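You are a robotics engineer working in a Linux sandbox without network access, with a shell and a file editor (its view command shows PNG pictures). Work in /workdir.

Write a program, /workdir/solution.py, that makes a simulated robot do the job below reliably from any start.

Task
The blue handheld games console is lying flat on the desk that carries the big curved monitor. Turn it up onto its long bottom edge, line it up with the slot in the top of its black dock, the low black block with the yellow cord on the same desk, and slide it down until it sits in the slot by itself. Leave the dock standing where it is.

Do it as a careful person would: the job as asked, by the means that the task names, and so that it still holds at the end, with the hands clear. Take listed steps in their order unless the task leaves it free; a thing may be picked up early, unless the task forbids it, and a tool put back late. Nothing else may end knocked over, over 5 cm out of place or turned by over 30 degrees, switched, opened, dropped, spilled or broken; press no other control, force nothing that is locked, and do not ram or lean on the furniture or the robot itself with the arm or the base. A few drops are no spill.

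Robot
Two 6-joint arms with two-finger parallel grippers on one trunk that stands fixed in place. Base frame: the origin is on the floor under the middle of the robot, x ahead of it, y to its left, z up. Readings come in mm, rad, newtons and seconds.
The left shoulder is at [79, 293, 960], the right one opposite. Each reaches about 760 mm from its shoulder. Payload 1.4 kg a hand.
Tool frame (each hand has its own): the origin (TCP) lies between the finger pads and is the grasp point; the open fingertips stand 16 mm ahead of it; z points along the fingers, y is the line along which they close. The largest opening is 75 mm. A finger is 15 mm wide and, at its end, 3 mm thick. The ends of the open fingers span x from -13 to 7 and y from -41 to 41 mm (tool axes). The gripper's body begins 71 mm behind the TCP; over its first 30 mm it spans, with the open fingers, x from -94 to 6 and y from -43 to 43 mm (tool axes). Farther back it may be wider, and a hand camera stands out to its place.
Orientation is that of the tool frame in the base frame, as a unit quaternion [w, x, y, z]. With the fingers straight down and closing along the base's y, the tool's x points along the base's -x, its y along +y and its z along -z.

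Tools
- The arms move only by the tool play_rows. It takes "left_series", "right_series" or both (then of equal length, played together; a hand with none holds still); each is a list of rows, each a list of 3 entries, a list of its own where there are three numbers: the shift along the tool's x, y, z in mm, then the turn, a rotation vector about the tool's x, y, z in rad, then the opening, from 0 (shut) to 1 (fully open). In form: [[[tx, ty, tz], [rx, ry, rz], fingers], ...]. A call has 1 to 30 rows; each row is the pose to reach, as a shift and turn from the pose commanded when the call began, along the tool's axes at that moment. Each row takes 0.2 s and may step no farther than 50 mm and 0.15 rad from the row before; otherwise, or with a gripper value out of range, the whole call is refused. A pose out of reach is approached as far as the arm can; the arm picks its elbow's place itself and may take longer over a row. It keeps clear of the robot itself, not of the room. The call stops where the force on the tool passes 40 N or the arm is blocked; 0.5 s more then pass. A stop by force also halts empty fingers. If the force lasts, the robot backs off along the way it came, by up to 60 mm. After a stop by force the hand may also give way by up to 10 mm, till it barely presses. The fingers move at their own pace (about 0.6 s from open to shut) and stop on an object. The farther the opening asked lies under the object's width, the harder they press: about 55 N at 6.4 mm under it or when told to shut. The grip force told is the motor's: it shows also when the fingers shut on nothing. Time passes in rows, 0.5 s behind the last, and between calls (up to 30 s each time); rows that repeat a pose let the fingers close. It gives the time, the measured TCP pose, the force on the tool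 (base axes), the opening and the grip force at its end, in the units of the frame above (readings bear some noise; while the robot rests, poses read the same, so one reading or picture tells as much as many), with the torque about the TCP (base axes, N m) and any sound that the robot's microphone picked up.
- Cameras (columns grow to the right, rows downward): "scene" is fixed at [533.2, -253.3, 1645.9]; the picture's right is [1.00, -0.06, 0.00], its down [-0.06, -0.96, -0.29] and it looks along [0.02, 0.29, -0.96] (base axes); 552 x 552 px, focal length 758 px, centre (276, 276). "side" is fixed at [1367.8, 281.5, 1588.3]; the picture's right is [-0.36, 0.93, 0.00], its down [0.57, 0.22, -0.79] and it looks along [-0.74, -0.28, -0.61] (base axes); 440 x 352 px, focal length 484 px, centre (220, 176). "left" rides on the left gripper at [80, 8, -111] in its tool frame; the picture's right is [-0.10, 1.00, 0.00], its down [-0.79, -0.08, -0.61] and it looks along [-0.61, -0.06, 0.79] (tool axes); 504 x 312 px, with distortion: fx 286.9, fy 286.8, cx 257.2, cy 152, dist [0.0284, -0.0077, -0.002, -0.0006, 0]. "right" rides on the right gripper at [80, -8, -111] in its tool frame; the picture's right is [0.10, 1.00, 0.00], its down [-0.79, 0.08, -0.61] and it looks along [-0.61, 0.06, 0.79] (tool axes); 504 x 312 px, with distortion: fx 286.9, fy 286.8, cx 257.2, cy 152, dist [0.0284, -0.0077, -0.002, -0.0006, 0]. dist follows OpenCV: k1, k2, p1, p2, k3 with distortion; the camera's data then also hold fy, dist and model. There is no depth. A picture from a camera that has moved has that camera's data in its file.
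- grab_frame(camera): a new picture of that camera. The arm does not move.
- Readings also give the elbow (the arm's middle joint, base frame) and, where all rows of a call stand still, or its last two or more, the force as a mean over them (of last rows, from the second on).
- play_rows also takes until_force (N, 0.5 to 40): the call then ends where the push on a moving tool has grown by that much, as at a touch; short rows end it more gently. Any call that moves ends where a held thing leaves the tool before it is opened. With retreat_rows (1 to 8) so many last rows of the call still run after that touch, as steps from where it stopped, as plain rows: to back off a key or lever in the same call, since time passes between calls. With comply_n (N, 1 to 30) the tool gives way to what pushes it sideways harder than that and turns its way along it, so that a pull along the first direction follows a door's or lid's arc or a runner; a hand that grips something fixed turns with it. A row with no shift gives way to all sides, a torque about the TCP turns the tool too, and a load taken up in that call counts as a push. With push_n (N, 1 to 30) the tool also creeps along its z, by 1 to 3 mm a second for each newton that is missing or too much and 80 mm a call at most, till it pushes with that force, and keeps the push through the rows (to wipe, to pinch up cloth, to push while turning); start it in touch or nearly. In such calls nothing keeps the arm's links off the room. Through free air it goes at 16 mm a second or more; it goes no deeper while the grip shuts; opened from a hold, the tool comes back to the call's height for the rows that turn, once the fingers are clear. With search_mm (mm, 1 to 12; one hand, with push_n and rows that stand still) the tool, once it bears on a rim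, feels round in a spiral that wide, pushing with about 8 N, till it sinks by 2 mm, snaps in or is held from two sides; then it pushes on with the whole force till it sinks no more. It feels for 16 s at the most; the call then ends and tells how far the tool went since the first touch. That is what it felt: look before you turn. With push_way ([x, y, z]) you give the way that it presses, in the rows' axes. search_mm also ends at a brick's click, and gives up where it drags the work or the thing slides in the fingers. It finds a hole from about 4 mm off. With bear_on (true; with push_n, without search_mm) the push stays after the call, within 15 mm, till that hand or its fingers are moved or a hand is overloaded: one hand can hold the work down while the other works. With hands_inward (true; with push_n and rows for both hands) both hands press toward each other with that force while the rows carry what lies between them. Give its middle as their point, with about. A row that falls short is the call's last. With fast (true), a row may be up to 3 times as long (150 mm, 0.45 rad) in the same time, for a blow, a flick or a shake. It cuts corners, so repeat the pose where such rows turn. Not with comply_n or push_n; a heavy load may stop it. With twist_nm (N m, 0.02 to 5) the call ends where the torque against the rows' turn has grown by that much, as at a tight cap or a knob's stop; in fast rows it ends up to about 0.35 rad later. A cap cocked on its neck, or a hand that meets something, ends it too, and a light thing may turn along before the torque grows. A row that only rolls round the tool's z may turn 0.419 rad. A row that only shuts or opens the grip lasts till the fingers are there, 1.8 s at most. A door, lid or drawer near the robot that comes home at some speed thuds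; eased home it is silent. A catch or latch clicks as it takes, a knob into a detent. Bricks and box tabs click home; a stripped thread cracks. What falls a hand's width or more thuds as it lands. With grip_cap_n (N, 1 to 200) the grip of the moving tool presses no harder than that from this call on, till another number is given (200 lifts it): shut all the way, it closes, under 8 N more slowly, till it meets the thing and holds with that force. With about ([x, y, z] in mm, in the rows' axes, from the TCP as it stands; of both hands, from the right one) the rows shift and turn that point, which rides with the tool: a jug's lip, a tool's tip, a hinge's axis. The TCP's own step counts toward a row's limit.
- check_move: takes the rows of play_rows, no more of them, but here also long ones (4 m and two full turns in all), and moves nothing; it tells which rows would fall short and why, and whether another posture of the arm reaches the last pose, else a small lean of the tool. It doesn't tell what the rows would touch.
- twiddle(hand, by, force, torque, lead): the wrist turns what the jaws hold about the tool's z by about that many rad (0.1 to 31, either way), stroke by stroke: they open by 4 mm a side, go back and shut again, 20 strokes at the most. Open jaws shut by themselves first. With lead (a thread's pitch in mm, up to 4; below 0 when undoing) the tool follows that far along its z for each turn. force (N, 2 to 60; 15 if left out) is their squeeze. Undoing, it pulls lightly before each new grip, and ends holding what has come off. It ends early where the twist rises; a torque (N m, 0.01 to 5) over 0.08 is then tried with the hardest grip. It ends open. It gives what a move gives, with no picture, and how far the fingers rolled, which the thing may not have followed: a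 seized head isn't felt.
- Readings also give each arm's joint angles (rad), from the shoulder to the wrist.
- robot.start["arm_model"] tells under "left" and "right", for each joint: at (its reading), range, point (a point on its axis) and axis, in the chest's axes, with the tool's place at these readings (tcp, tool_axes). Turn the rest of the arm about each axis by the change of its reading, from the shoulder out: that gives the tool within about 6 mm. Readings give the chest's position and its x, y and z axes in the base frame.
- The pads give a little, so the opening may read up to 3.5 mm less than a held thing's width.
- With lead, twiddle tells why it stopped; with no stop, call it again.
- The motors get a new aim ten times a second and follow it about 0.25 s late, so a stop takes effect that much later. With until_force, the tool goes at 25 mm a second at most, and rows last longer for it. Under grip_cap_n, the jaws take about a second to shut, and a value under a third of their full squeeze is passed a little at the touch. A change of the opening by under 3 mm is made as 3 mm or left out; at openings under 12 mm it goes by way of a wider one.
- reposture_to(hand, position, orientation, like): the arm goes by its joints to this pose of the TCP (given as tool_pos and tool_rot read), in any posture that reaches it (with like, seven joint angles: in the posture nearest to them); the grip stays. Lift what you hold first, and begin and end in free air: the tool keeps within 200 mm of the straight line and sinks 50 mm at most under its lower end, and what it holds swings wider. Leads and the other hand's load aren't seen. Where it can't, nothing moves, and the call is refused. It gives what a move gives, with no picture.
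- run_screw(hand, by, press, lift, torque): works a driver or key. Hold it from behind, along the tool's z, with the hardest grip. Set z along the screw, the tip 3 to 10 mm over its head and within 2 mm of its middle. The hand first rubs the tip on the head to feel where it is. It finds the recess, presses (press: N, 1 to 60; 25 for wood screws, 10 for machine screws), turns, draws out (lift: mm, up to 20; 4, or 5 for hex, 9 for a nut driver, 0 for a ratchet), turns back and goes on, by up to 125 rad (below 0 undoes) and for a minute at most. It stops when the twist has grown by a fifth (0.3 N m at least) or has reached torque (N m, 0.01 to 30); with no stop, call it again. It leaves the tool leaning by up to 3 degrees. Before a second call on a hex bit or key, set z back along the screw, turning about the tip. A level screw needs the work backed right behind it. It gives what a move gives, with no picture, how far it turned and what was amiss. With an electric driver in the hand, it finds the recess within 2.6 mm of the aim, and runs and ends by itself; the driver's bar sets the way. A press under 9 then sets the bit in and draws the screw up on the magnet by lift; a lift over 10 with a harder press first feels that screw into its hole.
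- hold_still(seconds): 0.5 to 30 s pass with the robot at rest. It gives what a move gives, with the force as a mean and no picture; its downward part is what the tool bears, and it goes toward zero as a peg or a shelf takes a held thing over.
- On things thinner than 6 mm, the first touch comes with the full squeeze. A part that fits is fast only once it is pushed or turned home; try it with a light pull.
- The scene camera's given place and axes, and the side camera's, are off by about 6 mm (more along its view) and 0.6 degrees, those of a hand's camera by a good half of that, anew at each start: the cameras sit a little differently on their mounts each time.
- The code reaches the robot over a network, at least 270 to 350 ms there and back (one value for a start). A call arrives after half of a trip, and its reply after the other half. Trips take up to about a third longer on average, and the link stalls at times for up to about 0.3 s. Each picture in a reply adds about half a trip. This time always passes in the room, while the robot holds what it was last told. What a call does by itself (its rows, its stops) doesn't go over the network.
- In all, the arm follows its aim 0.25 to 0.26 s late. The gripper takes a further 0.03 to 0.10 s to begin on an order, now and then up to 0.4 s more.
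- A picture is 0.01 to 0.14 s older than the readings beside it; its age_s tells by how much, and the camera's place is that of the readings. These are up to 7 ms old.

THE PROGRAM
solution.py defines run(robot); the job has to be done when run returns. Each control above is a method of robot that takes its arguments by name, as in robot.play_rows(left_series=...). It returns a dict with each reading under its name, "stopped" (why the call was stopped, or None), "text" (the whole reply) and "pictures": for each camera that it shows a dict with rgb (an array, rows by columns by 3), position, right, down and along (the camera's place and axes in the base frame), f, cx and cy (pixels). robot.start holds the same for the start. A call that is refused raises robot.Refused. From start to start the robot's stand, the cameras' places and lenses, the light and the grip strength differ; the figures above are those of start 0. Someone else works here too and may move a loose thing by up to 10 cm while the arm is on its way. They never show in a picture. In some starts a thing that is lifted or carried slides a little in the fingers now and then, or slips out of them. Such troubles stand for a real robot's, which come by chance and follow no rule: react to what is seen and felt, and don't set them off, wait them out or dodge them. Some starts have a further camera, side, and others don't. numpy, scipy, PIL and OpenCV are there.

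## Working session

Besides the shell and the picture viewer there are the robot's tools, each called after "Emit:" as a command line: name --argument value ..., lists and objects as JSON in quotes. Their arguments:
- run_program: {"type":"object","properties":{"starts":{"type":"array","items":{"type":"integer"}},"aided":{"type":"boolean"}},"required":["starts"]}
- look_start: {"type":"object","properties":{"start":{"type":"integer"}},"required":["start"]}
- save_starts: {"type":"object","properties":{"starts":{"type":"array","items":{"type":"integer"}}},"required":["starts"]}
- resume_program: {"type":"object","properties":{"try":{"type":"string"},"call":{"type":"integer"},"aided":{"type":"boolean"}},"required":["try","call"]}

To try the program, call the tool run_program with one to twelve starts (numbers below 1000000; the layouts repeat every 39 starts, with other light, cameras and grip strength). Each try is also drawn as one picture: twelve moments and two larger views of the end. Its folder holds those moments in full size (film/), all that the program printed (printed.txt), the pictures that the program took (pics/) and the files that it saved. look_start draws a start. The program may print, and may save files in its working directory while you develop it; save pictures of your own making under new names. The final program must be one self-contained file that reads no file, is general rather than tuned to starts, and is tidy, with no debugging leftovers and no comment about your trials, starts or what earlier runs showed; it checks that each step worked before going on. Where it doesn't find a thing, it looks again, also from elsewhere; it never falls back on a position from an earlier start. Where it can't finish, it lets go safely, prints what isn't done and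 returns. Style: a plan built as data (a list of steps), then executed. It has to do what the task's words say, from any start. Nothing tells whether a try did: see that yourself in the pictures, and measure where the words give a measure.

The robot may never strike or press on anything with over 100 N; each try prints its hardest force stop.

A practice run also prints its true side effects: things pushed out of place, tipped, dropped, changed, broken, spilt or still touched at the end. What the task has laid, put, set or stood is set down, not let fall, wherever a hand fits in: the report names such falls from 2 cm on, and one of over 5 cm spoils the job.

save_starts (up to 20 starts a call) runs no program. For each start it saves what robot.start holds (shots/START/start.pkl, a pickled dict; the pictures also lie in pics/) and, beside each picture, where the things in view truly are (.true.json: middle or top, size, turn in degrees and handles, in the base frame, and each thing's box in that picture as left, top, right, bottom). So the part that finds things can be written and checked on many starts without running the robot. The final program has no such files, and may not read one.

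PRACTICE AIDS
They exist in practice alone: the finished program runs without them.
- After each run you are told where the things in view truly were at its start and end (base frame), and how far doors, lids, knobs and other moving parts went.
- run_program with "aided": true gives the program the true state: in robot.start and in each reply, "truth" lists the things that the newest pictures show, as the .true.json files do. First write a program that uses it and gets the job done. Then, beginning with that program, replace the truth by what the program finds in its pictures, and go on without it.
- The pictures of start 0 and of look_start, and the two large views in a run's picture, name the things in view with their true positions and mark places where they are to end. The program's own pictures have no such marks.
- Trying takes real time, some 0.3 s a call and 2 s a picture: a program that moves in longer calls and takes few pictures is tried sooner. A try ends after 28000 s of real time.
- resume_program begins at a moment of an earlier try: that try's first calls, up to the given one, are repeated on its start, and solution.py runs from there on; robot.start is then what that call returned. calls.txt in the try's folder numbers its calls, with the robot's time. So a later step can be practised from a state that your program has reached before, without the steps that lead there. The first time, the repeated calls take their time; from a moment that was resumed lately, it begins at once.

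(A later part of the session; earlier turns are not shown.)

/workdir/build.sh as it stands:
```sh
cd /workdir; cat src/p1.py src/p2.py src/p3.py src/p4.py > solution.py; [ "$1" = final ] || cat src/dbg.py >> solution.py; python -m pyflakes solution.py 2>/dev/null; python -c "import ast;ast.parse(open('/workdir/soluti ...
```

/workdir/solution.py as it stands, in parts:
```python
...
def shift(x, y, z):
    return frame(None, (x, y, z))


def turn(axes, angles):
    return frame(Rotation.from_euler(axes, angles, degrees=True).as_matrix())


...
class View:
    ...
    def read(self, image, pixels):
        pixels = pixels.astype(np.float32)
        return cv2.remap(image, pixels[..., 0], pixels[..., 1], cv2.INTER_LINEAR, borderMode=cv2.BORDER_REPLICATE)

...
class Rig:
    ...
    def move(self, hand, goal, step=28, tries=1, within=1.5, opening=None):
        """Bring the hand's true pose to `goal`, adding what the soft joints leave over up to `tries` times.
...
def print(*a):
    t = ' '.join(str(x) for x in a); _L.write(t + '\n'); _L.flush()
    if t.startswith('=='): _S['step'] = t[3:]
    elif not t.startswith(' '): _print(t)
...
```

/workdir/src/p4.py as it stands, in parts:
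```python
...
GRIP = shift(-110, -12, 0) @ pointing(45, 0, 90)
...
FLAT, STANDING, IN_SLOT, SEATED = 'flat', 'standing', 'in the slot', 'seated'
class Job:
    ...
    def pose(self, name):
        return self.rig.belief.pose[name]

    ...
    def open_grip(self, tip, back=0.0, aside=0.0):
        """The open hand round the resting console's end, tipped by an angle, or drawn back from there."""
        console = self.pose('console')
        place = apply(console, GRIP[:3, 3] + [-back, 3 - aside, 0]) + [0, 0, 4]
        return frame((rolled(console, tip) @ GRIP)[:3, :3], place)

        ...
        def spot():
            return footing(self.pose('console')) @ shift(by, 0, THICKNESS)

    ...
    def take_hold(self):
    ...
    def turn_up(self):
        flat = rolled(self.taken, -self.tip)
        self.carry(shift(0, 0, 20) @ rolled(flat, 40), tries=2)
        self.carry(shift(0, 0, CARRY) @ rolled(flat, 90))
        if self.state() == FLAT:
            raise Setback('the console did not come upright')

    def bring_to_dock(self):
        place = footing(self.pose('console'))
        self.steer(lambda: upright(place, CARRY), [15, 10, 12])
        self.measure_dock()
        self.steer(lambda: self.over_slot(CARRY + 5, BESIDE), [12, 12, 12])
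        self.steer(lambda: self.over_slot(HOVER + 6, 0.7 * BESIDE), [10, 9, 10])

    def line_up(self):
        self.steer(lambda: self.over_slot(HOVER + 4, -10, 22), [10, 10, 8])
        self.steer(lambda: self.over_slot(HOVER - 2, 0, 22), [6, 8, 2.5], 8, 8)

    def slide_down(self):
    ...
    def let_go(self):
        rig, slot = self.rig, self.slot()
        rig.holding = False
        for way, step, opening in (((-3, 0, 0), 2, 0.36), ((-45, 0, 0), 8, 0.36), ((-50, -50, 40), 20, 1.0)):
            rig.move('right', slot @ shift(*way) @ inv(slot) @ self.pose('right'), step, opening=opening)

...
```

```bash
cd /workdir && cp -r src old/src_026 && sh build.sh final && wc solution.py && grep -n "truth\|open(\|pickle\|debug\|start [0-9]" solution.py; awk 'length>120' solution.py; python - <<'E'
import ast,re
s=open('/workdir/solution.py').read()
t=ast.parse(s)
names=[n.name for n in ast.walk(t) if isinstance(n,(ast.FunctionDef,ast.ClassDef))]+[x.id for n in t.body if isinstance(n,ast.Assign) for tt in n.targets for x in ast.walk(tt) if isinstance(x,ast.Name)]
print('used once:',[n for n in names if len(re.findall(r'\b'+n+r'\b',s))<2])
E
sed -n '/^# -* robot/,$p' solution.py
```

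```text
  981  5961 48362 solution.py
used once: ['run']
# ---------------------------------------------------------------- robot

class Setback(Exception):
    """A step did not work. The plan is to be taken up again at the step named `resume`, if any."""

    def __init__(self, reason, resume='clear the hands'):
        super().__init__(reason)
        self.resume = resume


def camera_pose(picture):
    return frame(np.array([picture['right'], picture['down'], picture['along']]).T, picture['position'])


def tool_reading(reply, hand):
    w, x, y, z = reply[hand + '_tool_rot']
    return frame(Rotation.from_quat([x, y, z, w]).as_matrix(), reply[hand + '_tool_pos'])


def follow(pose, before, after):
    """Move a pose as another one moved: the same shift in the base frame, the same turn in its own."""
    return frame(pose[:3, :3] @ before[:3, :3].T @ after[:3, :3], pose[:3, 3] + after[:3, 3] - before[:3, 3])


class Rig:
    """Moves the hands and takes pictures, and keeps the belief up to date with both."""

    def __init__(self, robot):
        self.robot, self.belief = robot, Belief()
        self.reading, self.command, self.opening, self.views = {}, {}, {}, {}
        self.holding = False
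        pictures = robot.start['pictures']
        self.belief.place('scene', camera_pose(pictures['scene']), [5, 5, 9, 0.6, 0.6, 0.6])
        for hand in ('left', 'right'):
            self.reading[hand] = self.command[hand] = tool_reading(robot.start, hand)
            self.opening[hand], self.belief.gap[hand] = 1.0, robot.start[hand + '_finger_gap']
            self.belief.place(hand, self.reading[hand], [7, 7, 7, 2.5, 2.5, 2.5])
            self.belief.place(hand + ' lens', inv(self.reading[hand]) @ camera_pose(pictures[hand]),
                              [3, 3, 4, 0.3, 0.3, 0.3])

    def take(self, reply):
        """Move the believed hands, and what they hold, as the readings have moved."""
        belief = self.belief
        for hand, before in self.reading.items():
            self.reading[hand], belief.gap[hand] = tool_reading(reply, hand), reply[hand + '_finger_gap']
            names = [hand] + ['console'] * (self.holding and hand == 'right')
            moved = follow(belief.pose[hand], before, self.reading[hand]) @ inv(belief.pose[hand])
            belief.pose = {name: moved @ pose if name in names else pose for name, pose in belief.pose.items()}
            mm, degrees = apart(before, self.reading[hand])
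            if mm > 0.3 or degrees > 0.1:
                belief.loosen(names, belief.pose[hand], np.repeat(
                    [min(0.8 + 0.03 * mm + 0.1 * degrees, 7), min(0.35 + 0.006 * mm + 0.05 * degrees, 2.5)], 3))

    def row(self, hand, six):
        return [six[:3].tolist(), np.radians(six[3:]).tolist(), self.opening[hand]]

    def play(self, hand, command, step, opening=None):
        """Command a new pose, at `step` mm a row. Gives whether the call ran to its end."""
        if opening is not None:
            self.opening[hand] = opening
        six = difference(self.command[hand], command)
        count = int(np.clip(np.ceil(max(norm(six[:3]), 3.5 * norm(six[3:])) / step), 2, 30))
        rows = [self.row(hand, six * k / count) for k in range(1, count + 1)]
        reply = self.robot.play_rows(**{hand + '_series': rows})
        self.take(reply)
        if reply['stopped']:
            self.command[hand] = self.reading[hand]
            if 'left the tool' not in reply['stopped']:
                raise Setback(reply['stopped'])
            return False
        short = re.search(r'out of reach.*?\(row (\d+)', reply['text'])
        self.command[hand] = self.command[hand] @ motion(six * (int(short[1]) - 0.5) / count) if short else command
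        return not short

    def move(self, hand, goal, step=28, tries=1, within=1.5, opening=None):
        """Bring the hand's true pose to `goal`, adding what the soft joints leave over up to `tries` times.

        A hand that is left far off has met something or lost its load, and is not pushed on.
        """
        for _ in range(tries):
            complete = self.play(hand, follow(self.command[hand], self.belief.pose[hand], goal), step, opening)
            mm, degrees = apart(self.belief.pose[hand], goal)
            if not complete or mm > 30 or max(mm, 3 * degrees) < within:
                break

    def unload(self, hand, goal):
        """Command the pose that an empty hand would need, so that the support takes the load over."""
        self.play(hand, follow(self.reading[hand], self.belief.pose[hand], goal), 3)

    def grip(self, hand, opening):
        self.play(hand, self.command[hand], 1, opening)
        return self.belief.gap[hand]

    def reaches(self, hand, goals):
        """Whether the arm can go through these true poses."""
        command = self.command[hand]
        rows = [self.row(hand, difference(command, follow(command, self.belief.pose[hand], goal))) for goal in goals]
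        return 'fall short' not in self.robot.check_move(**{hand + '_series': rows})['text']

    def view(self, camera):
        self.views[camera] = View(camera, self.robot.grab_frame(camera=camera)['pictures'][camera])
        return self.views[camera]

    def look(self, camera, *names):
        """Take a picture and learn from it. Gives, for each named body, the share of its outline that fits."""
        self.belief.loosen([camera], self.belief.pose[camera], [0.2, 0.2, 0.2, 0.04, 0.04, 0.04])
        self.belief, match = self.belief.see(self.view(camera), names)
        return [match[name][0] if name in match else 0 for name in names]


# ---------------------------------------------------------------- the job

PARKED = {'left': shift(330, 330, 920) @ pointing(0, 80, 0), 'right': shift(400, -300, 860) @ pointing(30, 60, 0)}
LOOKOUTS = [
    {'left': shift(390, 200, 1000) @ pointing(-25, 70, 0), 'right': shift(390, -190, 1000) @ pointing(20, 70, 0)},
    {'left': shift(420, 340, 940) @ pointing(-45, 62, 0), 'right': shift(420, -330, 940) @ pointing(40, 62, 0)},
]
# The right hand on the console's near end: fingers on its faces, slanting toward its bottom edge.
GRIP = shift(-110, -12, 0) @ pointing(45, 0, 90)
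# The right hand with its fingertips on a level spot.
PRESS = pointing(15, 60, 0) @ shift(0, 0, -20)
# Heights of the bottom edge over the desk, and the place across the slot from which it is lifted over the low wall.
CARRY, HOVER, BESIDE = 25.0, FRONT_HEIGHT + 14, -85.0
FLAT, STANDING, IN_SLOT, SEATED = 'flat', 'standing', 'in the slot', 'seated'


class Job:
    """The steps of the plan, and what they need to know of the console and the dock."""

    def __init__(self, robot):
        self.rig = Rig(robot)
        self.finger_pictures = [robot.start['pictures']['right']]
        # The console is too wide for the fingers; lying flat, it is taken where its end overhangs the desk.
        # That place is kept as the scene camera sees it, in case the console comes to lie elsewhere.
        first = self.rig.belief.find([View('scene', robot.start['pictures']['scene'])], 'console')
        self.overhang = first and inv(first.pose['scene']) @ first.pose['console']
        self.taken, self.tip = None, 0

    # ---- where things are

    def pose(self, name):
        return self.rig.belief.pose[name]

    def slot(self):
        return outward(self.pose('dock'))

    def seating(self):
        """The middle of the console's bottom edge: along the slot, across it and over the desk."""
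        return apply(inv(self.slot()) @ self.pose('console'), [0, WIDTH / 2, 0])

    def state(self):
        console = self.pose('console')
        if abs(console[2, 2]) > 0.5:
            return FLAT
        along, across, height = self.seating()
        if abs(along) > DOCK_LENGTH / 2 or abs(across) > 10 or height > FRONT_HEIGHT:
            return STANDING
        home = -12 < along < 25 and height < SLOT_FLOOR + 6 and abs(console[2, 0]) < 0.07
        return SEATED if home and not self.rig.holding else IN_SLOT

    def misfit(self, goal):
        """How far the console's two ends are from a goal, along each of its axes."""
        corners = np.array([[x, y, 0] for x in (-85, 85) for y in (-20, WIDTH / 2)])
        return np.abs(apply(inv(goal) @ self.pose('console'), corners) - corners).max(0)

    def hand_for(self, goal):
        """The pose of the right hand that puts the held console at a goal."""
        return goal @ inv(self.pose('console')) @ self.pose('right')

    def over_slot(self, height, across=0.0, clear=16.0):
        """The held console along the slot, drawn back as far as keeps the fingers clear of the dock's end."""
        tips = [(flank, 0, z) for z, flank, _ in FINGER[:3]]
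        lead = apply(inv(self.pose('console')) @ self.pose('right'), tips)[:, 0].max()
        return upright(self.slot(), height, across, min(-DOCK_LENGTH / 2 - clear - lead, -2))

    def open_grip(self, tip, back=0.0, aside=0.0):
        """The open hand round the resting console's end, tipped by an angle, or drawn back from there."""
        console = self.pose('console')
        place = apply(console, GRIP[:3, 3] + [-back, 3 - aside, 0]) + [0, 0, 4]
        return frame((rolled(console, tip) @ GRIP)[:3, :3], place)

    # ---- looking

    def aim_camera(self, hand, target, yaw, pitch, distance):
        """Hold a hand so that its camera sees the target clear of the fingers."""
        R = pointing(yaw, pitch + 25, 0)
        eye = target - distance * turn('ZY', [yaw, pitch])[:3, 0]
        self.rig.move(hand, shift(*(eye - apply(R, self.pose(hand + ' lens')[:3, 3]))) @ R, opening=0.0)

    def measure_dock(self):
        """Measure the dock anew from the left hand's post; it may have been moved."""
        guesses = [self.pose('dock') @ turn('z', yaw) for yaw in (0, 180)]
        found = self.rig.belief.choose([self.rig.view('left')], 'dock', guesses, on_desk(25, 5))
        if not found:
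            raise Setback('the dock is not where it was')
        self.rig.belief = found

    def confirm_console(self):
        """Make sure that the console rests where it did, and see how the right hand stands to it."""
        rig, console, view = self.rig, self.pose('console'), self.rig.view('scene')
        moved, there = rig.belief.supposing('console', console, on_desk(35, 8)).see(view, ['console'])
        stayed, here = rig.belief.see(view, ['console'])
        if apart(moved.pose['console'], console)[0] > 12 and matched(there) > max(1.3 * matched(here), 20):
            raise Setback('the console has been moved')
        rig.belief = stayed
        if not any(rig.look('right', 'console')):
            raise Setback('the console is not where it was')

    def observe(self):
        """Measure console and dock with all cameras; the console may have slid between the pads."""
        rig, before = self.rig, self.rig.belief
        if rig.holding and before.gap['right'] < THICKNESS - 6:
            rig.holding = False
            raise Setback('the console slipped out of the fingers')
        slack = 0.2 if rig.holding else 2.0
        for doubt, needed in ((1, 0.7), (4, 0.5)):
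            rig.belief = copy.deepcopy(before)
            rig.belief.loosen(['dock'], self.pose('dock'), doubt * np.array([1.5, 1.5, 0, 0, 0, 0.7]))
            rig.belief.loosen(['console'], self.pose('console') @ shift(-100, 0, 0),
                              doubt * np.array([4, 6, slack, slack, slack / 2, 3]))
            console, dock = zip(*(rig.look(hand, 'console', 'dock') for hand in ('left', 'right')))
            console = sorted([*console, *rig.look('scene', 'console')])
            if console[-1] > needed and console[-2] and any(dock):
                return
        rig.belief = before
        raise Setback(f"the {'console' if any(dock) else 'dock'} is not where it should be")

    # ---- moving the console

    def drag(self, by, goal):
        """Press two fingertips on the flat console, `by` along it from its middle, and draw that spot to a goal."""
        rig = self.rig

        def spot():
            return footing(self.pose('console')) @ shift(by, 0, THICKNESS)

        touch = spot() @ PRESS
        rig.move('right', shift(-30, 0, 50) @ touch, opening=0.8)
        self.confirm_console()
        rig.move('right', shift(0, 0, 5) @ touch, 12, 2, 4)
        # The arm is a soft spring: aimed this far under the spot, it presses on it with some 15 N.
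        rig.move('right', shift(-50, -15, -85) @ touch @ turn('y', 10), 6)
        for _ in range(8):
            way, before = difference(spot(), goal), self.pose('right')
            slipped = norm((apply(before, [0, 0, 20]) - spot()[:3, 3])[:2]) > 25
            if slipped or max(norm(way[:2]), abs(way[5])) < 5:
                break
            way /= max(1, norm(way[:2]) / 35, abs(way[5]) / 6)
            rig.move('right', spot() @ motion(way) @ inv(spot()) @ before, 5)
            moved = shift(*(self.pose('right') - before)[:2, 3], 0) @ self.pose('console')
            rig.belief.place('console', moved, on_desk(8, 4), on='left')
            if not any(rig.look('left', 'console') + rig.look('right', 'console')):
                break
        rig.unload('right', shift(0, 0, 10) @ self.pose('right'))
        rig.move('right', shift(-40, 0, 60) @ self.pose('right'))

    def carry(self, goal, step=12, tries=3):
        """Move the held console toward a pose, then see where it has got to."""
        self.rig.move('right', self.hand_for(goal), step, tries)
        self.observe()

    def check_hold(self):
        """Have the console taken anew if it has slid so far that the fingers would meet the dock or lose it."""
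        hold = inv(self.pose('console')) @ self.pose('right')
        deeper, lower, _ = (hold - GRIP)[:3, 3]
        if not -13 < deeper < 8 or lower < -13 or apart(hold, GRIP)[1] > 14:
            raise Setback('the console has slid in the fingers', 'take hold')

    def steer(self, goal, allowed, rounds=4, step=12):
        """Carry the upright console until its misfit to a goal, worked out afresh each time, is allowed."""
        self.check_hold()
        while (self.misfit(goal()) > allowed).any():
            if not rounds:
                raise Setback('the console would not go where it was steered')
            rounds -= 1
            self.carry(goal(), step)
            self.check_hold()

    # ---- steps

    def set_down(self):
        """Rest the held console on the desk or in the slot, and loosen the grip."""
        rig = self.rig
        if not rig.holding:
            return
        state = self.state()
        if state == STANDING and BESIDE + 15 < self.seating()[1] < -BESIDE:
            rig.move('right', self.hand_for(self.over_slot(self.seating()[2], BESIDE)), 12, 3)
        goal = {FLAT: self.taken, IN_SLOT: upright(self.slot(), SLOT_FLOOR, 0, self.seating()[0]),
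                STANDING: upright(footing(self.pose('console')), 0)}[state]
        rig.move('right', self.hand_for(shift(0, 0, 3) @ goal), 5, 3, 3)
        rig.unload('right', self.hand_for(goal))
        if state == IN_SLOT:
            self.let_go()
        else:
            rig.holding = False
            rig.move('right', self.open_grip(self.tip) if state == FLAT else self.pose('right'), 1, opening=0.6)
        rig.belief.place('console', goal, [4, 2, 4, 2, 1.5, 1], on='scene')

    def clear_hands(self):
        """Draw the right hand back from the console, if it is near it, and park both hands."""
        rig = self.rig
        if 'console' in rig.belief.pose and apart(self.pose('right'), self.pose('console'))[0] < 0.8 * LENGTH:
            rig.grip('right', max(rig.opening['right'], 0.6))
            rig.move('right', self.pose('right') @ shift(0, 0, -80), 12)
        rig.move('left', PARKED['left'], opening=0.0)
        rig.move('right', PARKED['right'], opening=1.0)
        rig.command = dict(rig.reading)

    def find_things(self):
        """Find console and dock afresh, with the scene camera and from both hands."""
        rig = self.rig
        scene = rig.view('scene')
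        for lookout in LOOKOUTS:
            for hand, pose in lookout.items():
                rig.move(hand, pose, opening=1.0)
            views = [scene, rig.view('left'), rig.view('right')]
            blank = copy.copy(rig.belief)
            blank.pose = {name: pose for name, pose in blank.pose.items() if name not in SHAPES}
            console = blank.find(views, 'console')
            both = console and console.find(views, 'dock')
            if both:
                break
        else:
            raise Setback(f"the {'dock' if console else 'console'} is not to be seen")
        rig.belief = both
        if self.state() != FLAT:
            self.observe()
        if self.overhang is None:
            self.overhang = inv(self.pose('scene')) @ self.pose('console')
        rig.move('right', PARKED['right'])

    def slide_to_edge(self):
        """Bring a flat console that has been displaced back to where its end overhangs the desk."""
        for _ in range(8):
            console, place = footing(self.pose('console')), footing(self.pose('scene') @ self.overhang)
            off = inv(place) @ console
            along, across, _ = apply(off, GRIP[:3, 3]) - GRIP[:3, 3]
            if along + 0.6 * max(across, 0) < 7 and abs(across) < 25 and abs(heading(off)) < 15:
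                return
            # The pressed spot has to stay well over the desk, so that the console cannot tip,
            # and if possible well within reach, so that the elbow does not straighten under the load.
            for at, spare in ((-15, 25), (-30, 25), (-45, 25), (-45, 0)):
                by = np.clip(at - off[0, 3], -95, 0)
                spot, goal = console @ shift(by, 0, THICKNESS), place @ shift(max(by - 5, -50), 0, THICKNESS)
                if self.rig.reaches('right', [shift(spare, 0, 0) @ end @ PRESS for end in (spot, goal)]):
                    break
            else:
                raise Setback('the console is out of reach', resume=None)
            self.drag(by, goal)
            self.find_things()
        raise Setback("the console would not slide to the desk's edge", resume=None)

    def find_bottom_edge(self):
        """Make sure that the charging contacts are on the long edge that is to go down."""
        rig = self.rig
        for yaw in (-45, -60):
            self.aim_camera('left', self.pose('console')[:3, 3], heading(self.pose('console')) + yaw, 32, 330)
            if not any(rig.look('left', 'console')):
                raise Setback('the console is not where it was')
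            if rig.belief.shows_contacts(rig.views['left']):
                return
        raise Setback("the console's contacts do not face the dock", resume=None)

    def watch_dock(self):
        """Post the left hand where its camera overlooks the dock."""
        self.aim_camera('left', apply(self.slot(), [-10, 0, 58]), heading(self.slot()) - 70, 38, 370)
        self.rig.look('left', 'console')
        self.measure_dock()

    def approach(self):
        """The wrist cannot lie level so low, so a flat console is met with the hand tipped as little as will do."""
        rig, flat = self.rig, self.state() == FLAT
        rig.move('right', shift(0, 0, 95 if flat else 20) @ self.open_grip(35 if flat else 0, 45, 55), opening=1.0)
        self.confirm_console()
        self.finger_pictures.append(rig.views['right'].picture)
        self.tip = next((tip for tip in (range(12, 37, 3) if flat else [0]) if rig.reaches(
            'right', [self.open_grip(tip + 3, 22, 60), self.open_grip(tip - 2, 2)])), None)
        if self.tip is None:
            raise Setback("the console's end is out of reach")
        rig.move('right', self.open_grip(self.tip + 7 * flat, 22, 60), 20, 2, 4)
        self.confirm_console()
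        self.finger_pictures.append(rig.views['right'].picture)
        # In the mean of several pictures only the fingers stay sharp; they show how the camera sits on the hand.
        mean = dict(self.finger_pictures[0], rgb=np.mean([picture['rgb'] for picture in self.finger_pictures], 0))
        rig.belief, _ = rig.belief.see(View('right', mean), ['right'])

    def take_hold(self):
        rig, flat = self.rig, self.state() == FLAT
        tip = self.tip if flat else 0
        for back in (0, 6, 11):
            for extra in (8, 0, 0, 0):
                rig.move('right', self.open_grip(tip + flat * extra / 2, back + extra), 12, 3)
                rig.belief.loosen(['console'], footing(self.pose('console')), on_desk(0.7, 0.3))
                if not any(rig.look('right', 'console')):
                    raise Setback('the console is not where it was')
                if not extra and apart(self.pose('right'), self.open_grip(tip, back))[0] < 2.5:
                    break
            self.taken = rolled(self.pose('console'), tip)
            rig.move('right', self.taken @ shift(-back, 0, 0) @ GRIP, 2, opening=0.45)
            if abs(rig.grip('right', 0.0) - THICKNESS) < 4:
                break
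            rig.move('right', self.open_grip(tip, back), 1, opening=1.0)
        else:
            self.overhang = self.overhang @ shift(-12 * flat, 0, 0)
            raise Setback('the fingers did not close on the console alone')
        # The pads have turned the console parallel to themselves.
        six = difference(self.taken @ GRIP, self.pose('right'))
        held = self.pose('right') @ inv(GRIP @ motion(six * [1, 0, 1, 0, 1, 0]))
        rig.belief.place('console', held, [2, 2, 0.7, 1, 1, 1.5], on='right')
        rig.holding = True
        self.observe()

    def turn_up(self):
        flat = rolled(self.taken, -self.tip)
        self.carry(shift(0, 0, 20) @ rolled(flat, 40), tries=2)
        self.carry(shift(0, 0, CARRY) @ rolled(flat, 90))
        if self.state() == FLAT:
            raise Setback('the console did not come upright')

    def bring_to_dock(self):
        place = footing(self.pose('console'))
        self.steer(lambda: upright(place, CARRY), [15, 10, 12])
        self.measure_dock()
        self.steer(lambda: self.over_slot(CARRY + 5, BESIDE), [12, 12, 12])
        self.steer(lambda: self.over_slot(HOVER + 6, 0.7 * BESIDE), [10, 9, 10])

    def line_up(self):
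        self.steer(lambda: self.over_slot(HOVER + 4, -10, 22), [10, 10, 8])
        self.steer(lambda: self.over_slot(HOVER - 2, 0, 22), [6, 8, 2.5], 8, 8)

    def slide_down(self):
        for _ in range(12):
            height = self.seating()[2]
            along, _, across = self.misfit(self.over_slot(height, 0, 15))
            if height < SLOT_FLOOR + 6 and along < 5:
                break
            if height < FRONT_HEIGHT or across < 3:
                height = min(max(height - 14, SLOT_FLOOR + 1), height)
            self.carry(self.over_slot(height, 0, 15 if height < 35 else 20), 5, 1)
            self.check_hold()
        else:
            raise Setback('the console would not go down the slot')
        self.rig.unload('right', self.hand_for(self.over_slot(SLOT_FLOOR, 0, 13)))
        self.observe()
        if self.state() != IN_SLOT or self.seating()[2] > SLOT_FLOOR + 6:
            raise Setback("the console does not rest on the slot's floor")

    def let_go(self):
        rig, slot = self.rig, self.slot()
        rig.holding = False
        for way, step, opening in (((-3, 0, 0), 2, 0.36), ((-45, 0, 0), 8, 0.36), ((-50, -50, 40), 20, 1.0)):
            rig.move('right', slot @ shift(*way) @ inv(slot) @ self.pose('right'), step, opening=opening)

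    def check_seat(self):
        self.observe()
        if self.state() != SEATED:
            raise Setback('the console does not sit in the middle of the slot')


# A step is taken if the console is in one of its states, or always if it names none.
Step = collections.namedtuple('Step', 'name action states')
SET_DOWN = Step('set it down', Job.set_down, ())
PLAN = [
    Step('clear the hands', Job.clear_hands, ()),
    Step('find the console and the dock', Job.find_things, ()),
    Step("slide it to the desk's edge", Job.slide_to_edge, (FLAT,)),
    Step('find its bottom edge', Job.find_bottom_edge, (FLAT,)),
    Step('watch the dock', Job.watch_dock, ()),
    Step('approach', Job.approach, (FLAT, STANDING, IN_SLOT)),
    Step('take hold', Job.take_hold, (FLAT, STANDING, IN_SLOT)),
    Step('turn it up', Job.turn_up, (FLAT,)),
    Step('bring it to the dock', Job.bring_to_dock, (STANDING,)),
    Step('line it up with the slot', Job.line_up, (STANDING,)),
    Step('slide it down', Job.slide_down, (STANDING, IN_SLOT)),
    Step('let go', Job.let_go, (IN_SLOT,)),
    Step('check the seat', Job.check_seat, ()),
    Step('withdraw the hands', Job.clear_hands, ()),
]
ATTEMPTS = 12


def execute(job, steps):
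    """Take the steps in their order. Gives the setback that ended them, if any."""
    for step in steps:
        try:
            if not step.states or job.state() in step.states:
                step.action(job)
        except (Setback, job.rig.robot.Refused) as trouble:
            print(f'Could not {step.name}: {trouble}.')
            return trouble if isinstance(trouble, Setback) else Setback(str(trouble))
    return None


def run(robot):
    job, steps = Job(robot), PLAN
    for _ in range(ATTEMPTS):
        setback = execute(job, steps)
        if not setback:
            print('Done: the console sits in its dock.')
            return
        if not setback.resume:
            break
        steps = [SET_DOWN] + PLAN[[step.name for step in PLAN].index(setback.resume):]
    execute(job, [SET_DOWN])
    execute(job, PLAN[:1])
    print(f'Not done: the console is not seated in its dock ({setback}).')
```

```bash
cd /workdir && grep -h '^ contacts' runs/*/log.txt | awk '{print $2}' | sort -n | awk '{a[NR]=$1} END{print NR, a[1],a[2],a[3],a[int(NR/2)],a[NR]}'; python - <<'E'
p=open('src/p4.py').read()
R=[
("shift(0, 0, 5) @ touch, 12, 2, 4)","shift(0, 0, 5) @ touch, step=12, tries=2, within=4)"),
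("@ turn('y', 10), 6)","@ turn('y', 10), step=6)"),
("@ inv(spot()) @ before, 5)","@ inv(spot()) @ before, step=5)"),
("BESIDE)), 12, 3)","BESIDE)), step=12, tries=3)"),
("@ goal), 5, 3, 3)","@ goal), step=5, tries=3, within=3)"),
("            rig.move('right', self.open_grip(self.tip) if state == FLAT else self.pose('right'), 1, opening=0.6)","            rig.move('right', self.open_grip(self.tip) if state == FLAT else self.pose('right'), step=1, opening=0.6)"),
("shift(0, 0, -80), 12)","shift(0, 0, -80), step=12)"),
("22, 60), 20, 2, 4)","22, 60), step=20, tries=2, within=4)"),
("back + extra), 12, 3)","back + extra), step=12, tries=3)"),
("@ GRIP, 2, opening=0.45)","@ GRIP, step=2, opening=0.45)"),
("self.open_grip(tip, back), 1, opening=1.0)","self.open_grip(tip, back), step=1, opening=1.0)"),
("[6, 8, 2.5], 8, 8)","[6, 8, 2.5], rounds=8, step=8)"),
("15 if height < 35 else 20), 5, 1)","15 if height < 35 else 20), step=5, tries=1)"),
("    def take_hold(self):\n","    def take_hold(self):\n        \"\"\"Close in on the console's end and shut the fingers; try farther out if they catch something else too.\"\"\"\n"),
("    def turn_up(self):\n","    def turn_up(self):\n        \"\"\"Roll the console up about its bottom edge, just clear of the desk.\"\"\"\n"),
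("    def bring_to_dock(self):\n","    def bring_to_dock(self):\n        \"\"\"Carry it low over the desk, and lift it only beside the dock's low wall.\"\"\"\n"),
("    def line_up(self):\n","    def line_up(self):\n        \"\"\"Bring the bottom edge over the slot, along it and level.\"\"\"\n"),
("    def slide_down(self):\n","    def slide_down(self):\n        \"\"\"Lower it in short, measured moves until the slot's floor bears it.\"\"\"\n"),
("    def let_go(self):\n","    def let_go(self):\n        \"\"\"Open the fingers just a little, draw them off along the slot, and only then open them wide.\"\"\"\n"),
]
for a,b in R:
    assert p.count(a)==1,a
    p=p.replace(a,b)
open('src/p4.py','w').write(p)
E
sh build.sh final; awk 'length>120' solution.py; python -c "import sys; sys.path.insert(0,'.'); import solution; print(len(solution.PLAN))"; rm -rf __pycache__; cp solution.py old/final_a.py; md5sum solution.py
```

```text
43 5.5 5.6 5.6 6.7 7.3
14
e6ab9f12fc8de6ca354468ffa714a9b7  solution.py
```

Emit:
run_program --starts '[101,202,303,404,515,626,737,848,959,1060,1171,1282]'

```text
start 101: the program ran to its end; ended at 111 s after 100 calls; force stops 0; side effects: none; picture: runs/027_start101/film.png
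truly, at the start (base frame, mm): handheld console middle [640.0, -116.0, 729.0], turned 0.0 degrees; console dock slot top [628.0, 135.0, 732.0], turned 28.0 degrees; console dock middle [628.0, 135.0, 770.0], turned 28.0 degrees; curved monitor power button middle [719.0, 39.0, 901.0], slid to -0.0 (shut 0.0, open 2.0)
truly, at the end (base frame, mm): handheld console middle [623.0, 133.0, 778.0], turned 28.0 degrees; console dock slot top [628.0, 135.0, 732.0], turned 28.0 degrees; console dock middle [628.0, 135.0, 770.0], turned 28.0 degrees
truly, parts that move: curved monitor power button slides from 0 (shut) to 2 (open) mm: -0 at the start, -0 to -0 on the way, -0 at the end
Done: the console sits in its dock.

start 202: the program ran to its end; ended at 119 s after 102 calls; force stops 0; side effects: none; picture: runs/027_start202/film.png
truly, at the start (base frame, mm): handheld console middle [640.0, -116.0, 729.0], turned 0.0 degrees; console dock slot top [628.0, 135.0, 732.0], turned 28.0 degrees; console dock middle [628.0, 135.0, 770.0], turned 28.0 degrees; curved monitor power button middle [719.0, 39.0, 901.0], slid to -0.0 (shut 0.0, open 2.0)
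truly, at the end (base frame, mm): handheld console middle [624.0, 135.0, 778.0], turned 28.0 degrees; console dock slot top [628.0, 135.0, 732.0], turned 28.0 degrees; console dock middle [628.0, 135.0, 770.0], turned 28.0 degrees
truly, parts that move: curved monitor power button slides from 0 (shut) to 2 (open) mm: -0 at the start, -0 to -0 on the way, -0 at the end
Done: the console sits in its dock.

start 303: the program ran to its end; ended at 121 s after 106 calls; force stops 0; side effects: none; picture: runs/027_start303/film.png
truly, at the start (base frame, mm): handheld console middle [590.0, -116.0, 729.0], turned 0.0 degrees; console dock slot top [578.0, 135.0, 732.0], turned 28.0 degrees; console dock middle [578.0, 135.0, 770.0], turned 28.0 degrees
truly, at the end (base frame, mm): handheld console middle [575.0, 134.0, 778.0], turned 28.0 degrees; console dock slot top [578.0, 135.0, 732.0], turned 28.0 degrees; console dock middle [578.0, 135.0, 770.0], turned 28.0 degrees; curved monitor power button middle [669.0, 39.0, 901.0], slid to -0.0 (shut 0.0, open 2.0)
truly, parts that move: curved monitor power button slides from 0 (shut) to 2 (open) mm: -0 at the start, -0 to -0 on the way, -0 at the end
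Done: the console sits in its dock.

start 404: the program ran to its end; ended at 115 s after 106 calls; force stops 0; side effects: none; picture: runs/027_start404/film.png
truly, at the start (base frame, mm): handheld console middle [590.0, -116.0, 729.0], turned 0.0 degrees; console dock slot top [578.0, 135.0, 732.0], turned 28.0 degrees; console dock middle [578.0, 135.0, 770.0], turned 28.0 degrees; curved monitor power button middle [669.0, 39.0, 901.0], slid to -0.0 (shut 0.0, open 2.0)
truly, at the end (base frame, mm): handheld console middle [576.0, 132.0, 778.0], turned 28.0 degrees; console dock slot top [578.0, 135.0, 732.0], turned 28.0 degrees; console dock middle [578.0, 135.0, 770.0], turned 28.0 degrees; curved monitor power button middle [669.0, 39.0, 901.0], slid to -0.0 (shut 0.0, open 2.0)
truly, parts that move: curved monitor power button slides from 0 (shut) to 2 (open) mm: -0 at the start, -0 to -0 on the way, -0 at the end
Done: the console sits in its dock.

start 515: the program ran to its end; ended at 118 s after 92 calls; force stops 0; side effects: none; picture: runs/027_start515/film.png
truly, at the start (base frame, mm): handheld console middle [640.0, -166.0, 729.0], turned 0.0 degrees; console dock slot top [628.0, 85.0, 732.0], turned 28.0 degrees; console dock middle [628.0, 85.0, 770.0], turned 28.0 degrees; curved monitor power button middle [719.0, -11.0, 901.0], slid to -0.0 (shut 0.0, open 2.0)
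truly, at the end (base frame, mm): handheld console middle [625.0, 86.0, 778.0], turned 28.0 degrees; console dock slot top [628.0, 85.0, 732.0], turned 28.0 degrees; console dock middle [628.0, 85.0, 770.0], turned 28.0 degrees; curved monitor power button middle [719.0, -11.0, 901.0], slid to -0.0 (shut 0.0, open 2.0)
truly, parts that move: curved monitor power button slides from 0 (shut) to 2 (open) mm: -0 at the start, -0 to -0 on the way, -0 at the end
Done: the console sits in its dock.

start 626: the program ran to its end; ended at 117 s after 97 calls; force stops 0; side effects: none; picture: runs/027_start626/film.png
truly, at the start (base frame, mm): handheld console middle [590.0, -116.0, 729.0], turned 0.0 degrees; console dock slot top [578.0, 135.0, 732.0], turned 28.0 degrees; console dock middle [578.0, 135.0, 770.0], turned 28.0 degrees
truly, at the end (base frame, mm): handheld console middle [573.0, 131.0, 778.0], turned 28.0 degrees; console dock slot top [578.0, 135.0, 732.0], turned 28.0 degrees; console dock middle [578.0, 135.0, 770.0], turned 28.0 degrees; curved monitor power button middle [669.0, 39.0, 901.0], slid to -0.0 (shut 0.0, open 2.0)
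truly, parts that move: curved monitor power button slides from 0 (shut) to 2 (open) mm: -0 at the start, -0 to -0 on the way, -0 at the end
Done: the console sits in its dock.

start 737: the program ran to its end; ended at 115 s after 96 calls; force stops 0; side effects: none; picture: runs/027_start737/film.png
truly, at the start (base frame, mm): handheld console middle [640.0, -116.0, 729.0], turned 0.0 degrees; console dock slot top [628.0, 135.0, 732.0], turned 28.0 degrees; console dock middle [628.0, 135.0, 770.0], turned 28.0 degrees; curved monitor power button middle [719.0, 39.0, 901.0], slid to -0.0 (shut 0.0, open 2.0)
truly, at the end (base frame, mm): handheld console middle [626.0, 134.0, 778.0], turned 28.0 degrees; console dock slot top [628.0, 135.0, 732.0], turned 28.0 degrees; console dock middle [628.0, 135.0, 770.0], turned 28.0 degrees
truly, parts that move: curved monitor power button slides from 0 (shut) to 2 (open) mm: -0 at the start, -0 to -0 on the way, -0 at the end
Done: the console sits in its dock.

start 848: the program ran to its end; ended at 110 s after 92 calls; force stops 0; side effects: none; picture: runs/027_start848/film.png
truly, at the start (base frame, mm): handheld console middle [640.0, -116.0, 729.0], turned 0.0 degrees; console dock slot top [628.0, 135.0, 732.0], turned 28.0 degrees; console dock middle [628.0, 135.0, 770.0], turned 28.0 degrees; curved monitor power button middle [719.0, 39.0, 901.0], slid to -0.0 (shut 0.0, open 2.0)
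truly, at the end (base frame, mm): handheld console middle [624.0, 134.0, 778.0], turned 29.0 degrees; console dock slot top [628.0, 135.0, 732.0], turned 28.0 degrees; console dock middle [628.0, 135.0, 770.0], turned 28.0 degrees
truly, parts that move: curved monitor power button slides from 0 (shut) to 2 (open) mm: -0 at the start, -0 to -0 on the way, -0 at the end
Done: the console sits in its dock.

start 959: the program ran to its end; ended at 113 s after 95 calls; force stops 0; side effects: none; picture: runs/027_start959/film.png
truly, at the start (base frame, mm): handheld console middle [640.0, -116.0, 729.0], turned 0.0 degrees; console dock slot top [628.0, 135.0, 732.0], turned 28.0 degrees; console dock middle [628.0, 135.0, 770.0], turned 28.0 degrees
truly, at the end (base frame, mm): handheld console middle [627.0, 135.0, 778.0], turned 28.0 degrees; console dock slot top [628.0, 135.0, 732.0], turned 28.0 degrees; console dock middle [628.0, 135.0, 770.0], turned 28.0 degrees
truly, parts that move: curved monitor power button slides from 0 (shut) to 2 (open) mm: -0 at the start, -0 to -0 on the way, -0 at the end
Done: the console sits in its dock.

start 1060: the program ran to its end; ended at 114 s after 97 calls; force stops 0; side effects: none; picture: runs/027_start1060/film.png
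truly, at the start (base frame, mm): handheld console middle [640.0, -116.0, 729.0], turned 0.0 degrees; console dock slot top [628.0, 135.0, 732.0], turned 28.0 degrees; console dock middle [628.0, 135.0, 770.0], turned 28.0 degrees
truly, at the end (base frame, mm): handheld console middle [626.0, 137.0, 778.0], turned 28.0 degrees; console dock slot top [628.0, 135.0, 732.0], turned 28.0 degrees; console dock middle [628.0, 135.0, 770.0], turned 28.0 degrees
truly, parts that move: curved monitor power button slides from 0 (shut) to 2 (open) mm: -0 at the start, -0 to -0 on the way, -0 at the end
Done: the console sits in its dock.

start 1171: the program ran to its end; ended at 118 s after 90 calls; force stops 0; side effects: none; picture: runs/027_start1171/film.png
truly, at the start (base frame, mm): handheld console middle [640.0, -66.0, 729.0], turned 0.0 degrees; console dock slot top [628.0, 185.0, 732.0], turned 28.0 degrees; console dock middle [628.0, 185.0, 770.0], turned 28.0 degrees
truly, at the end (base frame, mm): handheld console middle [626.0, 183.0, 778.0], turned 28.0 degrees; console dock slot top [628.0, 185.0, 732.0], turned 28.0 degrees; console dock middle [628.0, 185.0, 770.0], turned 28.0 degrees
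truly, parts that move: curved monitor power button slides from 0 (shut) to 2 (open) mm: -0 at the start, -0 to -0 on the way, -0 at the end
Done: the console sits in its dock.

start 1282: the program ran to its end; ended at 117 s after 95 calls; force stops 0; side effects: none; picture: runs/027_start1282/film.png
truly, at the start (base frame, mm): handheld console middle [590.0, -116.0, 729.0], turned 0.0 degrees; console dock slot top [578.0, 135.0, 732.0], turned 28.0 degrees; console dock middle [578.0, 135.0, 770.0], turned 28.0 degrees; curved monitor power button middle [669.0, 39.0, 901.0], slid to -0.0 (shut 0.0, open 2.0)
truly, at the end (base frame, mm): handheld console middle [576.0, 133.0, 778.0], turned 28.0 degrees; console dock slot top [578.0, 135.0, 732.0], turned 28.0 degrees; console dock middle [578.0, 135.0, 770.0], turned 28.0 degrees; curved monitor power button middle [669.0, 39.0, 901.0], slid to -0.0 (shut 0.0, open 2.0)
truly, parts that move: curved monitor power button slides from 0 (shut) to 2 (open) mm: -0 at the start, -0 to -0 on the way, -0 at the end
Done: the console sits in its dock.
```

View /workdir/runs/027_start515/film.png

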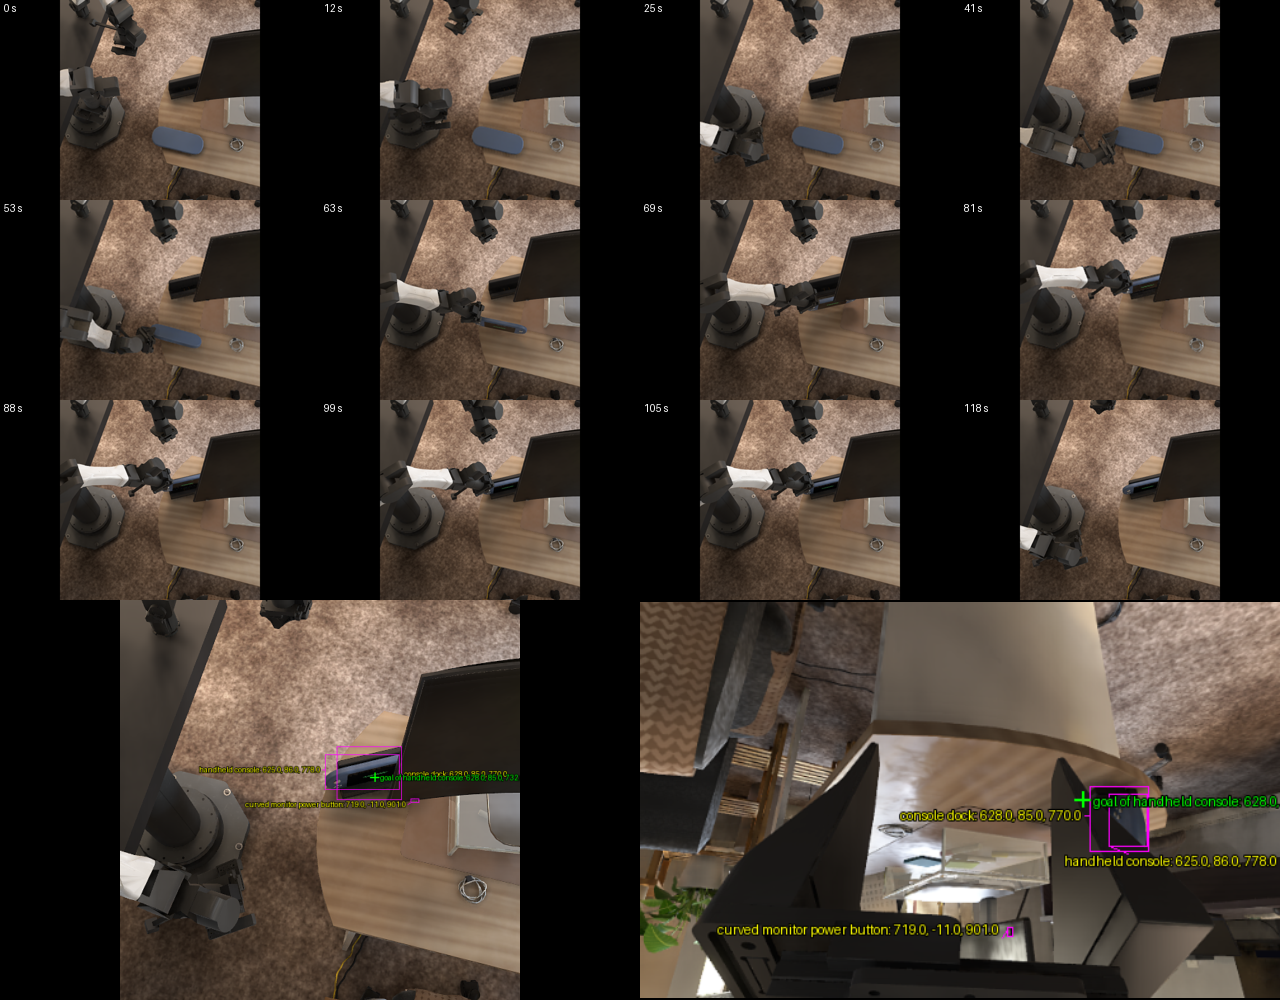

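Emit:
run_program --starts '[2001,3112,4223,5334,6445,7556,8667,9778,10889,21990,33101,44212]'

```text
start 2001: the program ran to its end; ended at 120 s after 100 calls; force stops 0; side effects: none; picture: runs/028_start2001/film.png
truly, at the start (base frame, mm): handheld console middle [640.0, -166.0, 729.0], turned 0.0 degrees; console dock slot top [628.0, 85.0, 732.0], turned 28.0 degrees; console dock middle [628.0, 85.0, 770.0], turned 28.0 degrees; curved monitor power button middle [719.0, -11.0, 901.0], slid to -0.0 (shut 0.0, open 2.0)
truly, at the end (base frame, mm): handheld console middle [625.0, 84.0, 778.0], turned 27.0 degrees; console dock slot top [628.0, 85.0, 732.0], turned 28.0 degrees; console dock middle [628.0, 85.0, 770.0], turned 28.0 degrees; curved monitor power button middle [719.0, -11.0, 901.0], slid to -0.0 (shut 0.0, open 2.0)
truly, parts that move: curved monitor power button slides from 0 (shut) to 2 (open) mm: -0 at the start, -0 to -0 on the way, -0 at the end
Done: the console sits in its dock.

start 3112: the program ran to its end; ended at 113 s after 95 calls; force stops 0; side effects: none; picture: runs/028_start3112/film.png
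truly, at the start (base frame, mm): handheld console middle [640.0, -116.0, 729.0], turned 0.0 degrees; console dock slot top [628.0, 135.0, 732.0], turned 28.0 degrees; console dock middle [628.0, 135.0, 770.0], turned 28.0 degrees; curved monitor power button middle [719.0, 39.0, 901.0], slid to -0.0 (shut 0.0, open 2.0)
truly, at the end (base frame, mm): handheld console middle [624.0, 137.0, 778.0], turned 29.0 degrees; console dock slot top [628.0, 135.0, 732.0], turned 28.0 degrees; console dock middle [628.0, 135.0, 770.0], turned 28.0 degrees
truly, parts that move: curved monitor power button slides from 0 (shut) to 2 (open) mm: -0 at the start, -0 to -0 on the way, -0 at the end
Done: the console sits in its dock.

start 4223: the program ran to its end; ended at 111 s after 91 calls; force stops 0; side effects: none; picture: runs/028_start4223/film.png
truly, at the start (base frame, mm): handheld console middle [640.0, -116.0, 729.0], turned 0.0 degrees; console dock slot top [628.0, 135.0, 732.0], turned 28.0 degrees; console dock middle [628.0, 135.0, 770.0], turned 28.0 degrees
truly, at the end (base frame, mm): handheld console middle [625.0, 135.0, 778.0], turned 28.0 degrees; console dock slot top [628.0, 135.0, 732.0], turned 28.0 degrees; console dock middle [628.0, 135.0, 770.0], turned 28.0 degrees
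truly, parts that move: curved monitor power button slides from 0 (shut) to 2 (open) mm: -0 at the start, -0 to -0 on the way, -0 at the end
Done: the console sits in its dock.

start 5334: the program ran to its end; ended at 113 s after 100 calls; force stops 0; side effects: none; picture: runs/028_start5334/film.png
truly, at the start (base frame, mm): handheld console middle [590.0, -116.0, 729.0], turned 0.0 degrees; console dock slot top [578.0, 135.0, 732.0], turned 28.0 degrees; console dock middle [578.0, 135.0, 770.0], turned 28.0 degrees; curved monitor power button middle [669.0, 39.0, 901.0], slid to -0.0 (shut 0.0, open 2.0)
truly, at the end (base frame, mm): handheld console middle [578.0, 134.0, 778.0], turned 27.0 degrees; console dock slot top [578.0, 135.0, 732.0], turned 28.0 degrees; console dock middle [578.0, 135.0, 770.0], turned 28.0 degrees; curved monitor power button middle [669.0, 39.0, 901.0], slid to -0.0 (shut 0.0, open 2.0)
truly, parts that move: curved monitor power button slides from 0 (shut) to 2 (open) mm: -0 at the start, -0 to -0 on the way, -0 at the end
Done: the console sits in its dock.

start 6445: the program ran to its end; ended at 114 s after 106 calls; force stops 0; side effects: none; picture: runs/028_start6445/film.png
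truly, at the start (base frame, mm): handheld console middle [590.0, -116.0, 729.0], turned 0.0 degrees; console dock slot top [578.0, 135.0, 732.0], turned 28.0 degrees; console dock middle [578.0, 135.0, 770.0], turned 28.0 degrees
truly, at the end (base frame, mm): handheld console middle [574.0, 132.0, 778.0], turned 28.0 degrees; console dock slot top [578.0, 135.0, 732.0], turned 28.0 degrees; console dock middle [578.0, 135.0, 770.0], turned 28.0 degrees
truly, parts that move: curved monitor power button slides from 0 (shut) to 2 (open) mm: -0 at the start, -0 to -0 on the way, -0 at the end
Done: the console sits in its dock.

start 7556: the program ran to its end; ended at 110 s after 91 calls; force stops 0; side effects: none; picture: runs/028_start7556/film.png
truly, at the start (base frame, mm): handheld console middle [640.0, -116.0, 729.0], turned 0.0 degrees; console dock slot top [628.0, 135.0, 732.0], turned 28.0 degrees; console dock middle [628.0, 135.0, 770.0], turned 28.0 degrees; curved monitor power button middle [719.0, 39.0, 901.0], slid to -0.0 (shut 0.0, open 2.0)
truly, at the end (base frame, mm): handheld console middle [625.0, 136.0, 778.0], turned 28.0 degrees; console dock slot top [628.0, 135.0, 732.0], turned 28.0 degrees; console dock middle [628.0, 135.0, 770.0], turned 28.0 degrees
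truly, parts that move: curved monitor power button slides from 0 (shut) to 2 (open) mm: -0 at the start, -0 to -0 on the way, -0 at the end
Done: the console sits in its dock.

start 8667: the program ran to its end; ended at 104 s after 91 calls; force stops 0; side effects: none; picture: runs/028_start8667/film.png
truly, at the start (base frame, mm): handheld console middle [640.0, -66.0, 729.0], turned 0.0 degrees; console dock slot top [628.0, 185.0, 732.0], turned 28.0 degrees; console dock middle [628.0, 185.0, 770.0], turned 28.0 degrees; curved monitor power button middle [719.0, 89.0, 901.0], slid to -0.0 (shut 0.0, open 2.0)
truly, at the end (base frame, mm): handheld console middle [627.0, 184.0, 778.0], turned 28.0 degrees; console dock slot top [628.0, 185.0, 732.0], turned 28.0 degrees; console dock middle [628.0, 185.0, 770.0], turned 28.0 degrees; curved monitor power button middle [719.0, 89.0, 901.0], slid to -0.0 (shut 0.0, open 2.0)
truly, parts that move: curved monitor power button slides from 0 (shut) to 2 (open) mm: -0 at the start, -0 to -0 on the way, -0 at the end
Done: the console sits in its dock.

start 9778: the program ran to its end; ended at 125 s after 103 calls; force stops 0; side effects: none; picture: runs/028_start9778/film.png
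truly, at the start (base frame, mm): handheld console middle [590.0, -116.0, 729.0], turned 0.0 degrees; console dock slot top [578.0, 135.0, 732.0], turned 28.0 degrees; console dock middle [578.0, 135.0, 770.0], turned 28.0 degrees; curved monitor power button middle [669.0, 39.0, 901.0], slid to -0.0 (shut 0.0, open 2.0)
truly, at the end (base frame, mm): handheld console middle [575.0, 133.0, 778.0], turned 29.0 degrees; console dock slot top [578.0, 135.0, 732.0], turned 28.0 degrees; console dock middle [578.0, 135.0, 770.0], turned 28.0 degrees; curved monitor power button middle [669.0, 39.0, 901.0], slid to -0.0 (shut 0.0, open 2.0)
truly, parts that move: curved monitor power button slides from 0 (shut) to 2 (open) mm: -0 at the start, -0 to -0 on the way, -0 at the end
Done: the console sits in its dock.

start 10889: the program ran to its end; ended at 125 s after 104 calls; force stops 0; side effects: none; picture: runs/028_start10889/film.png
truly, at the start (base frame, mm): handheld console middle [640.0, -166.0, 729.0], turned 0.0 degrees; console dock slot top [628.0, 85.0, 732.0], turned 28.0 degrees; console dock middle [628.0, 85.0, 770.0], turned 28.0 degrees; curved monitor power button middle [719.0, -11.0, 901.0], slid to -0.0 (shut 0.0, open 2.0)
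truly, at the end (base frame, mm): handheld console middle [623.0, 83.0, 778.0], turned 28.0 degrees; console dock slot top [628.0, 85.0, 732.0], turned 28.0 degrees; console dock middle [628.0, 85.0, 770.0], turned 28.0 degrees; curved monitor power button middle [719.0, -11.0, 901.0], slid to -0.0 (shut 0.0, open 2.0)
truly, parts that move: curved monitor power button slides from 0 (shut) to 2 (open) mm: -0 at the start, -0 to -0 on the way, -0 at the end
Done: the console sits in its dock.

start 21990: the program ran to its end; ended at 120 s after 99 calls; force stops 0; side effects: none; picture: runs/028_start21990/film.png
truly, at the start (base frame, mm): handheld console middle [640.0, -116.0, 729.0], turned 0.0 degrees; console dock slot top [628.0, 135.0, 732.0], turned 28.0 degrees; console dock middle [628.0, 135.0, 770.0], turned 28.0 degrees
truly, at the end (base frame, mm): handheld console middle [624.0, 135.0, 778.0], turned 28.0 degrees; console dock slot top [628.0, 135.0, 732.0], turned 28.0 degrees; console dock middle [628.0, 135.0, 770.0], turned 28.0 degrees
truly, parts that move: curved monitor power button slides from 0 (shut) to 2 (open) mm: -0 at the start, -0 to -0 on the way, -0 at the end
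Done: the console sits in its dock.

start 33101: the program ran to its end; ended at 112 s after 91 calls; force stops 0; side effects: none; picture: runs/028_start33101/film.png
truly, at the start (base frame, mm): handheld console middle [640.0, -116.0, 729.0], turned 0.0 degrees; console dock slot top [628.0, 135.0, 732.0], turned 28.0 degrees; console dock middle [628.0, 135.0, 770.0], turned 28.0 degrees
truly, at the end (base frame, mm): handheld console middle [625.0, 134.0, 778.0], turned 28.0 degrees; console dock slot top [628.0, 135.0, 732.0], turned 28.0 degrees; console dock middle [628.0, 135.0, 770.0], turned 28.0 degrees
truly, parts that move: curved monitor power button slides from 0 (shut) to 2 (open) mm: -0 at the start, -0 to -0 on the way, -0 at the end
Done: the console sits in its dock.

start 44212: the program ran to its end; ended at 130 s after 110 calls; force stops 0; side effects: none; picture: runs/028_start44212/film.png
truly, at the start (base frame, mm): handheld console middle [640.0, -66.0, 729.0], turned 0.0 degrees; console dock slot top [628.0, 185.0, 732.0], turned 28.0 degrees; console dock middle [628.0, 185.0, 770.0], turned 28.0 degrees
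truly, at the end (base frame, mm): handheld console middle [628.0, 181.0, 778.0], turned 28.0 degrees; console dock slot top [628.0, 185.0, 732.0], turned 28.0 degrees; console dock middle [628.0, 185.0, 770.0], turned 28.0 degrees
truly, parts that move: curved monitor power button slides from 0 (shut) to 2 (open) mm: -0 at the start, -0 to -0 on the way, -0 at the end
Done: the console sits in its dock.
```

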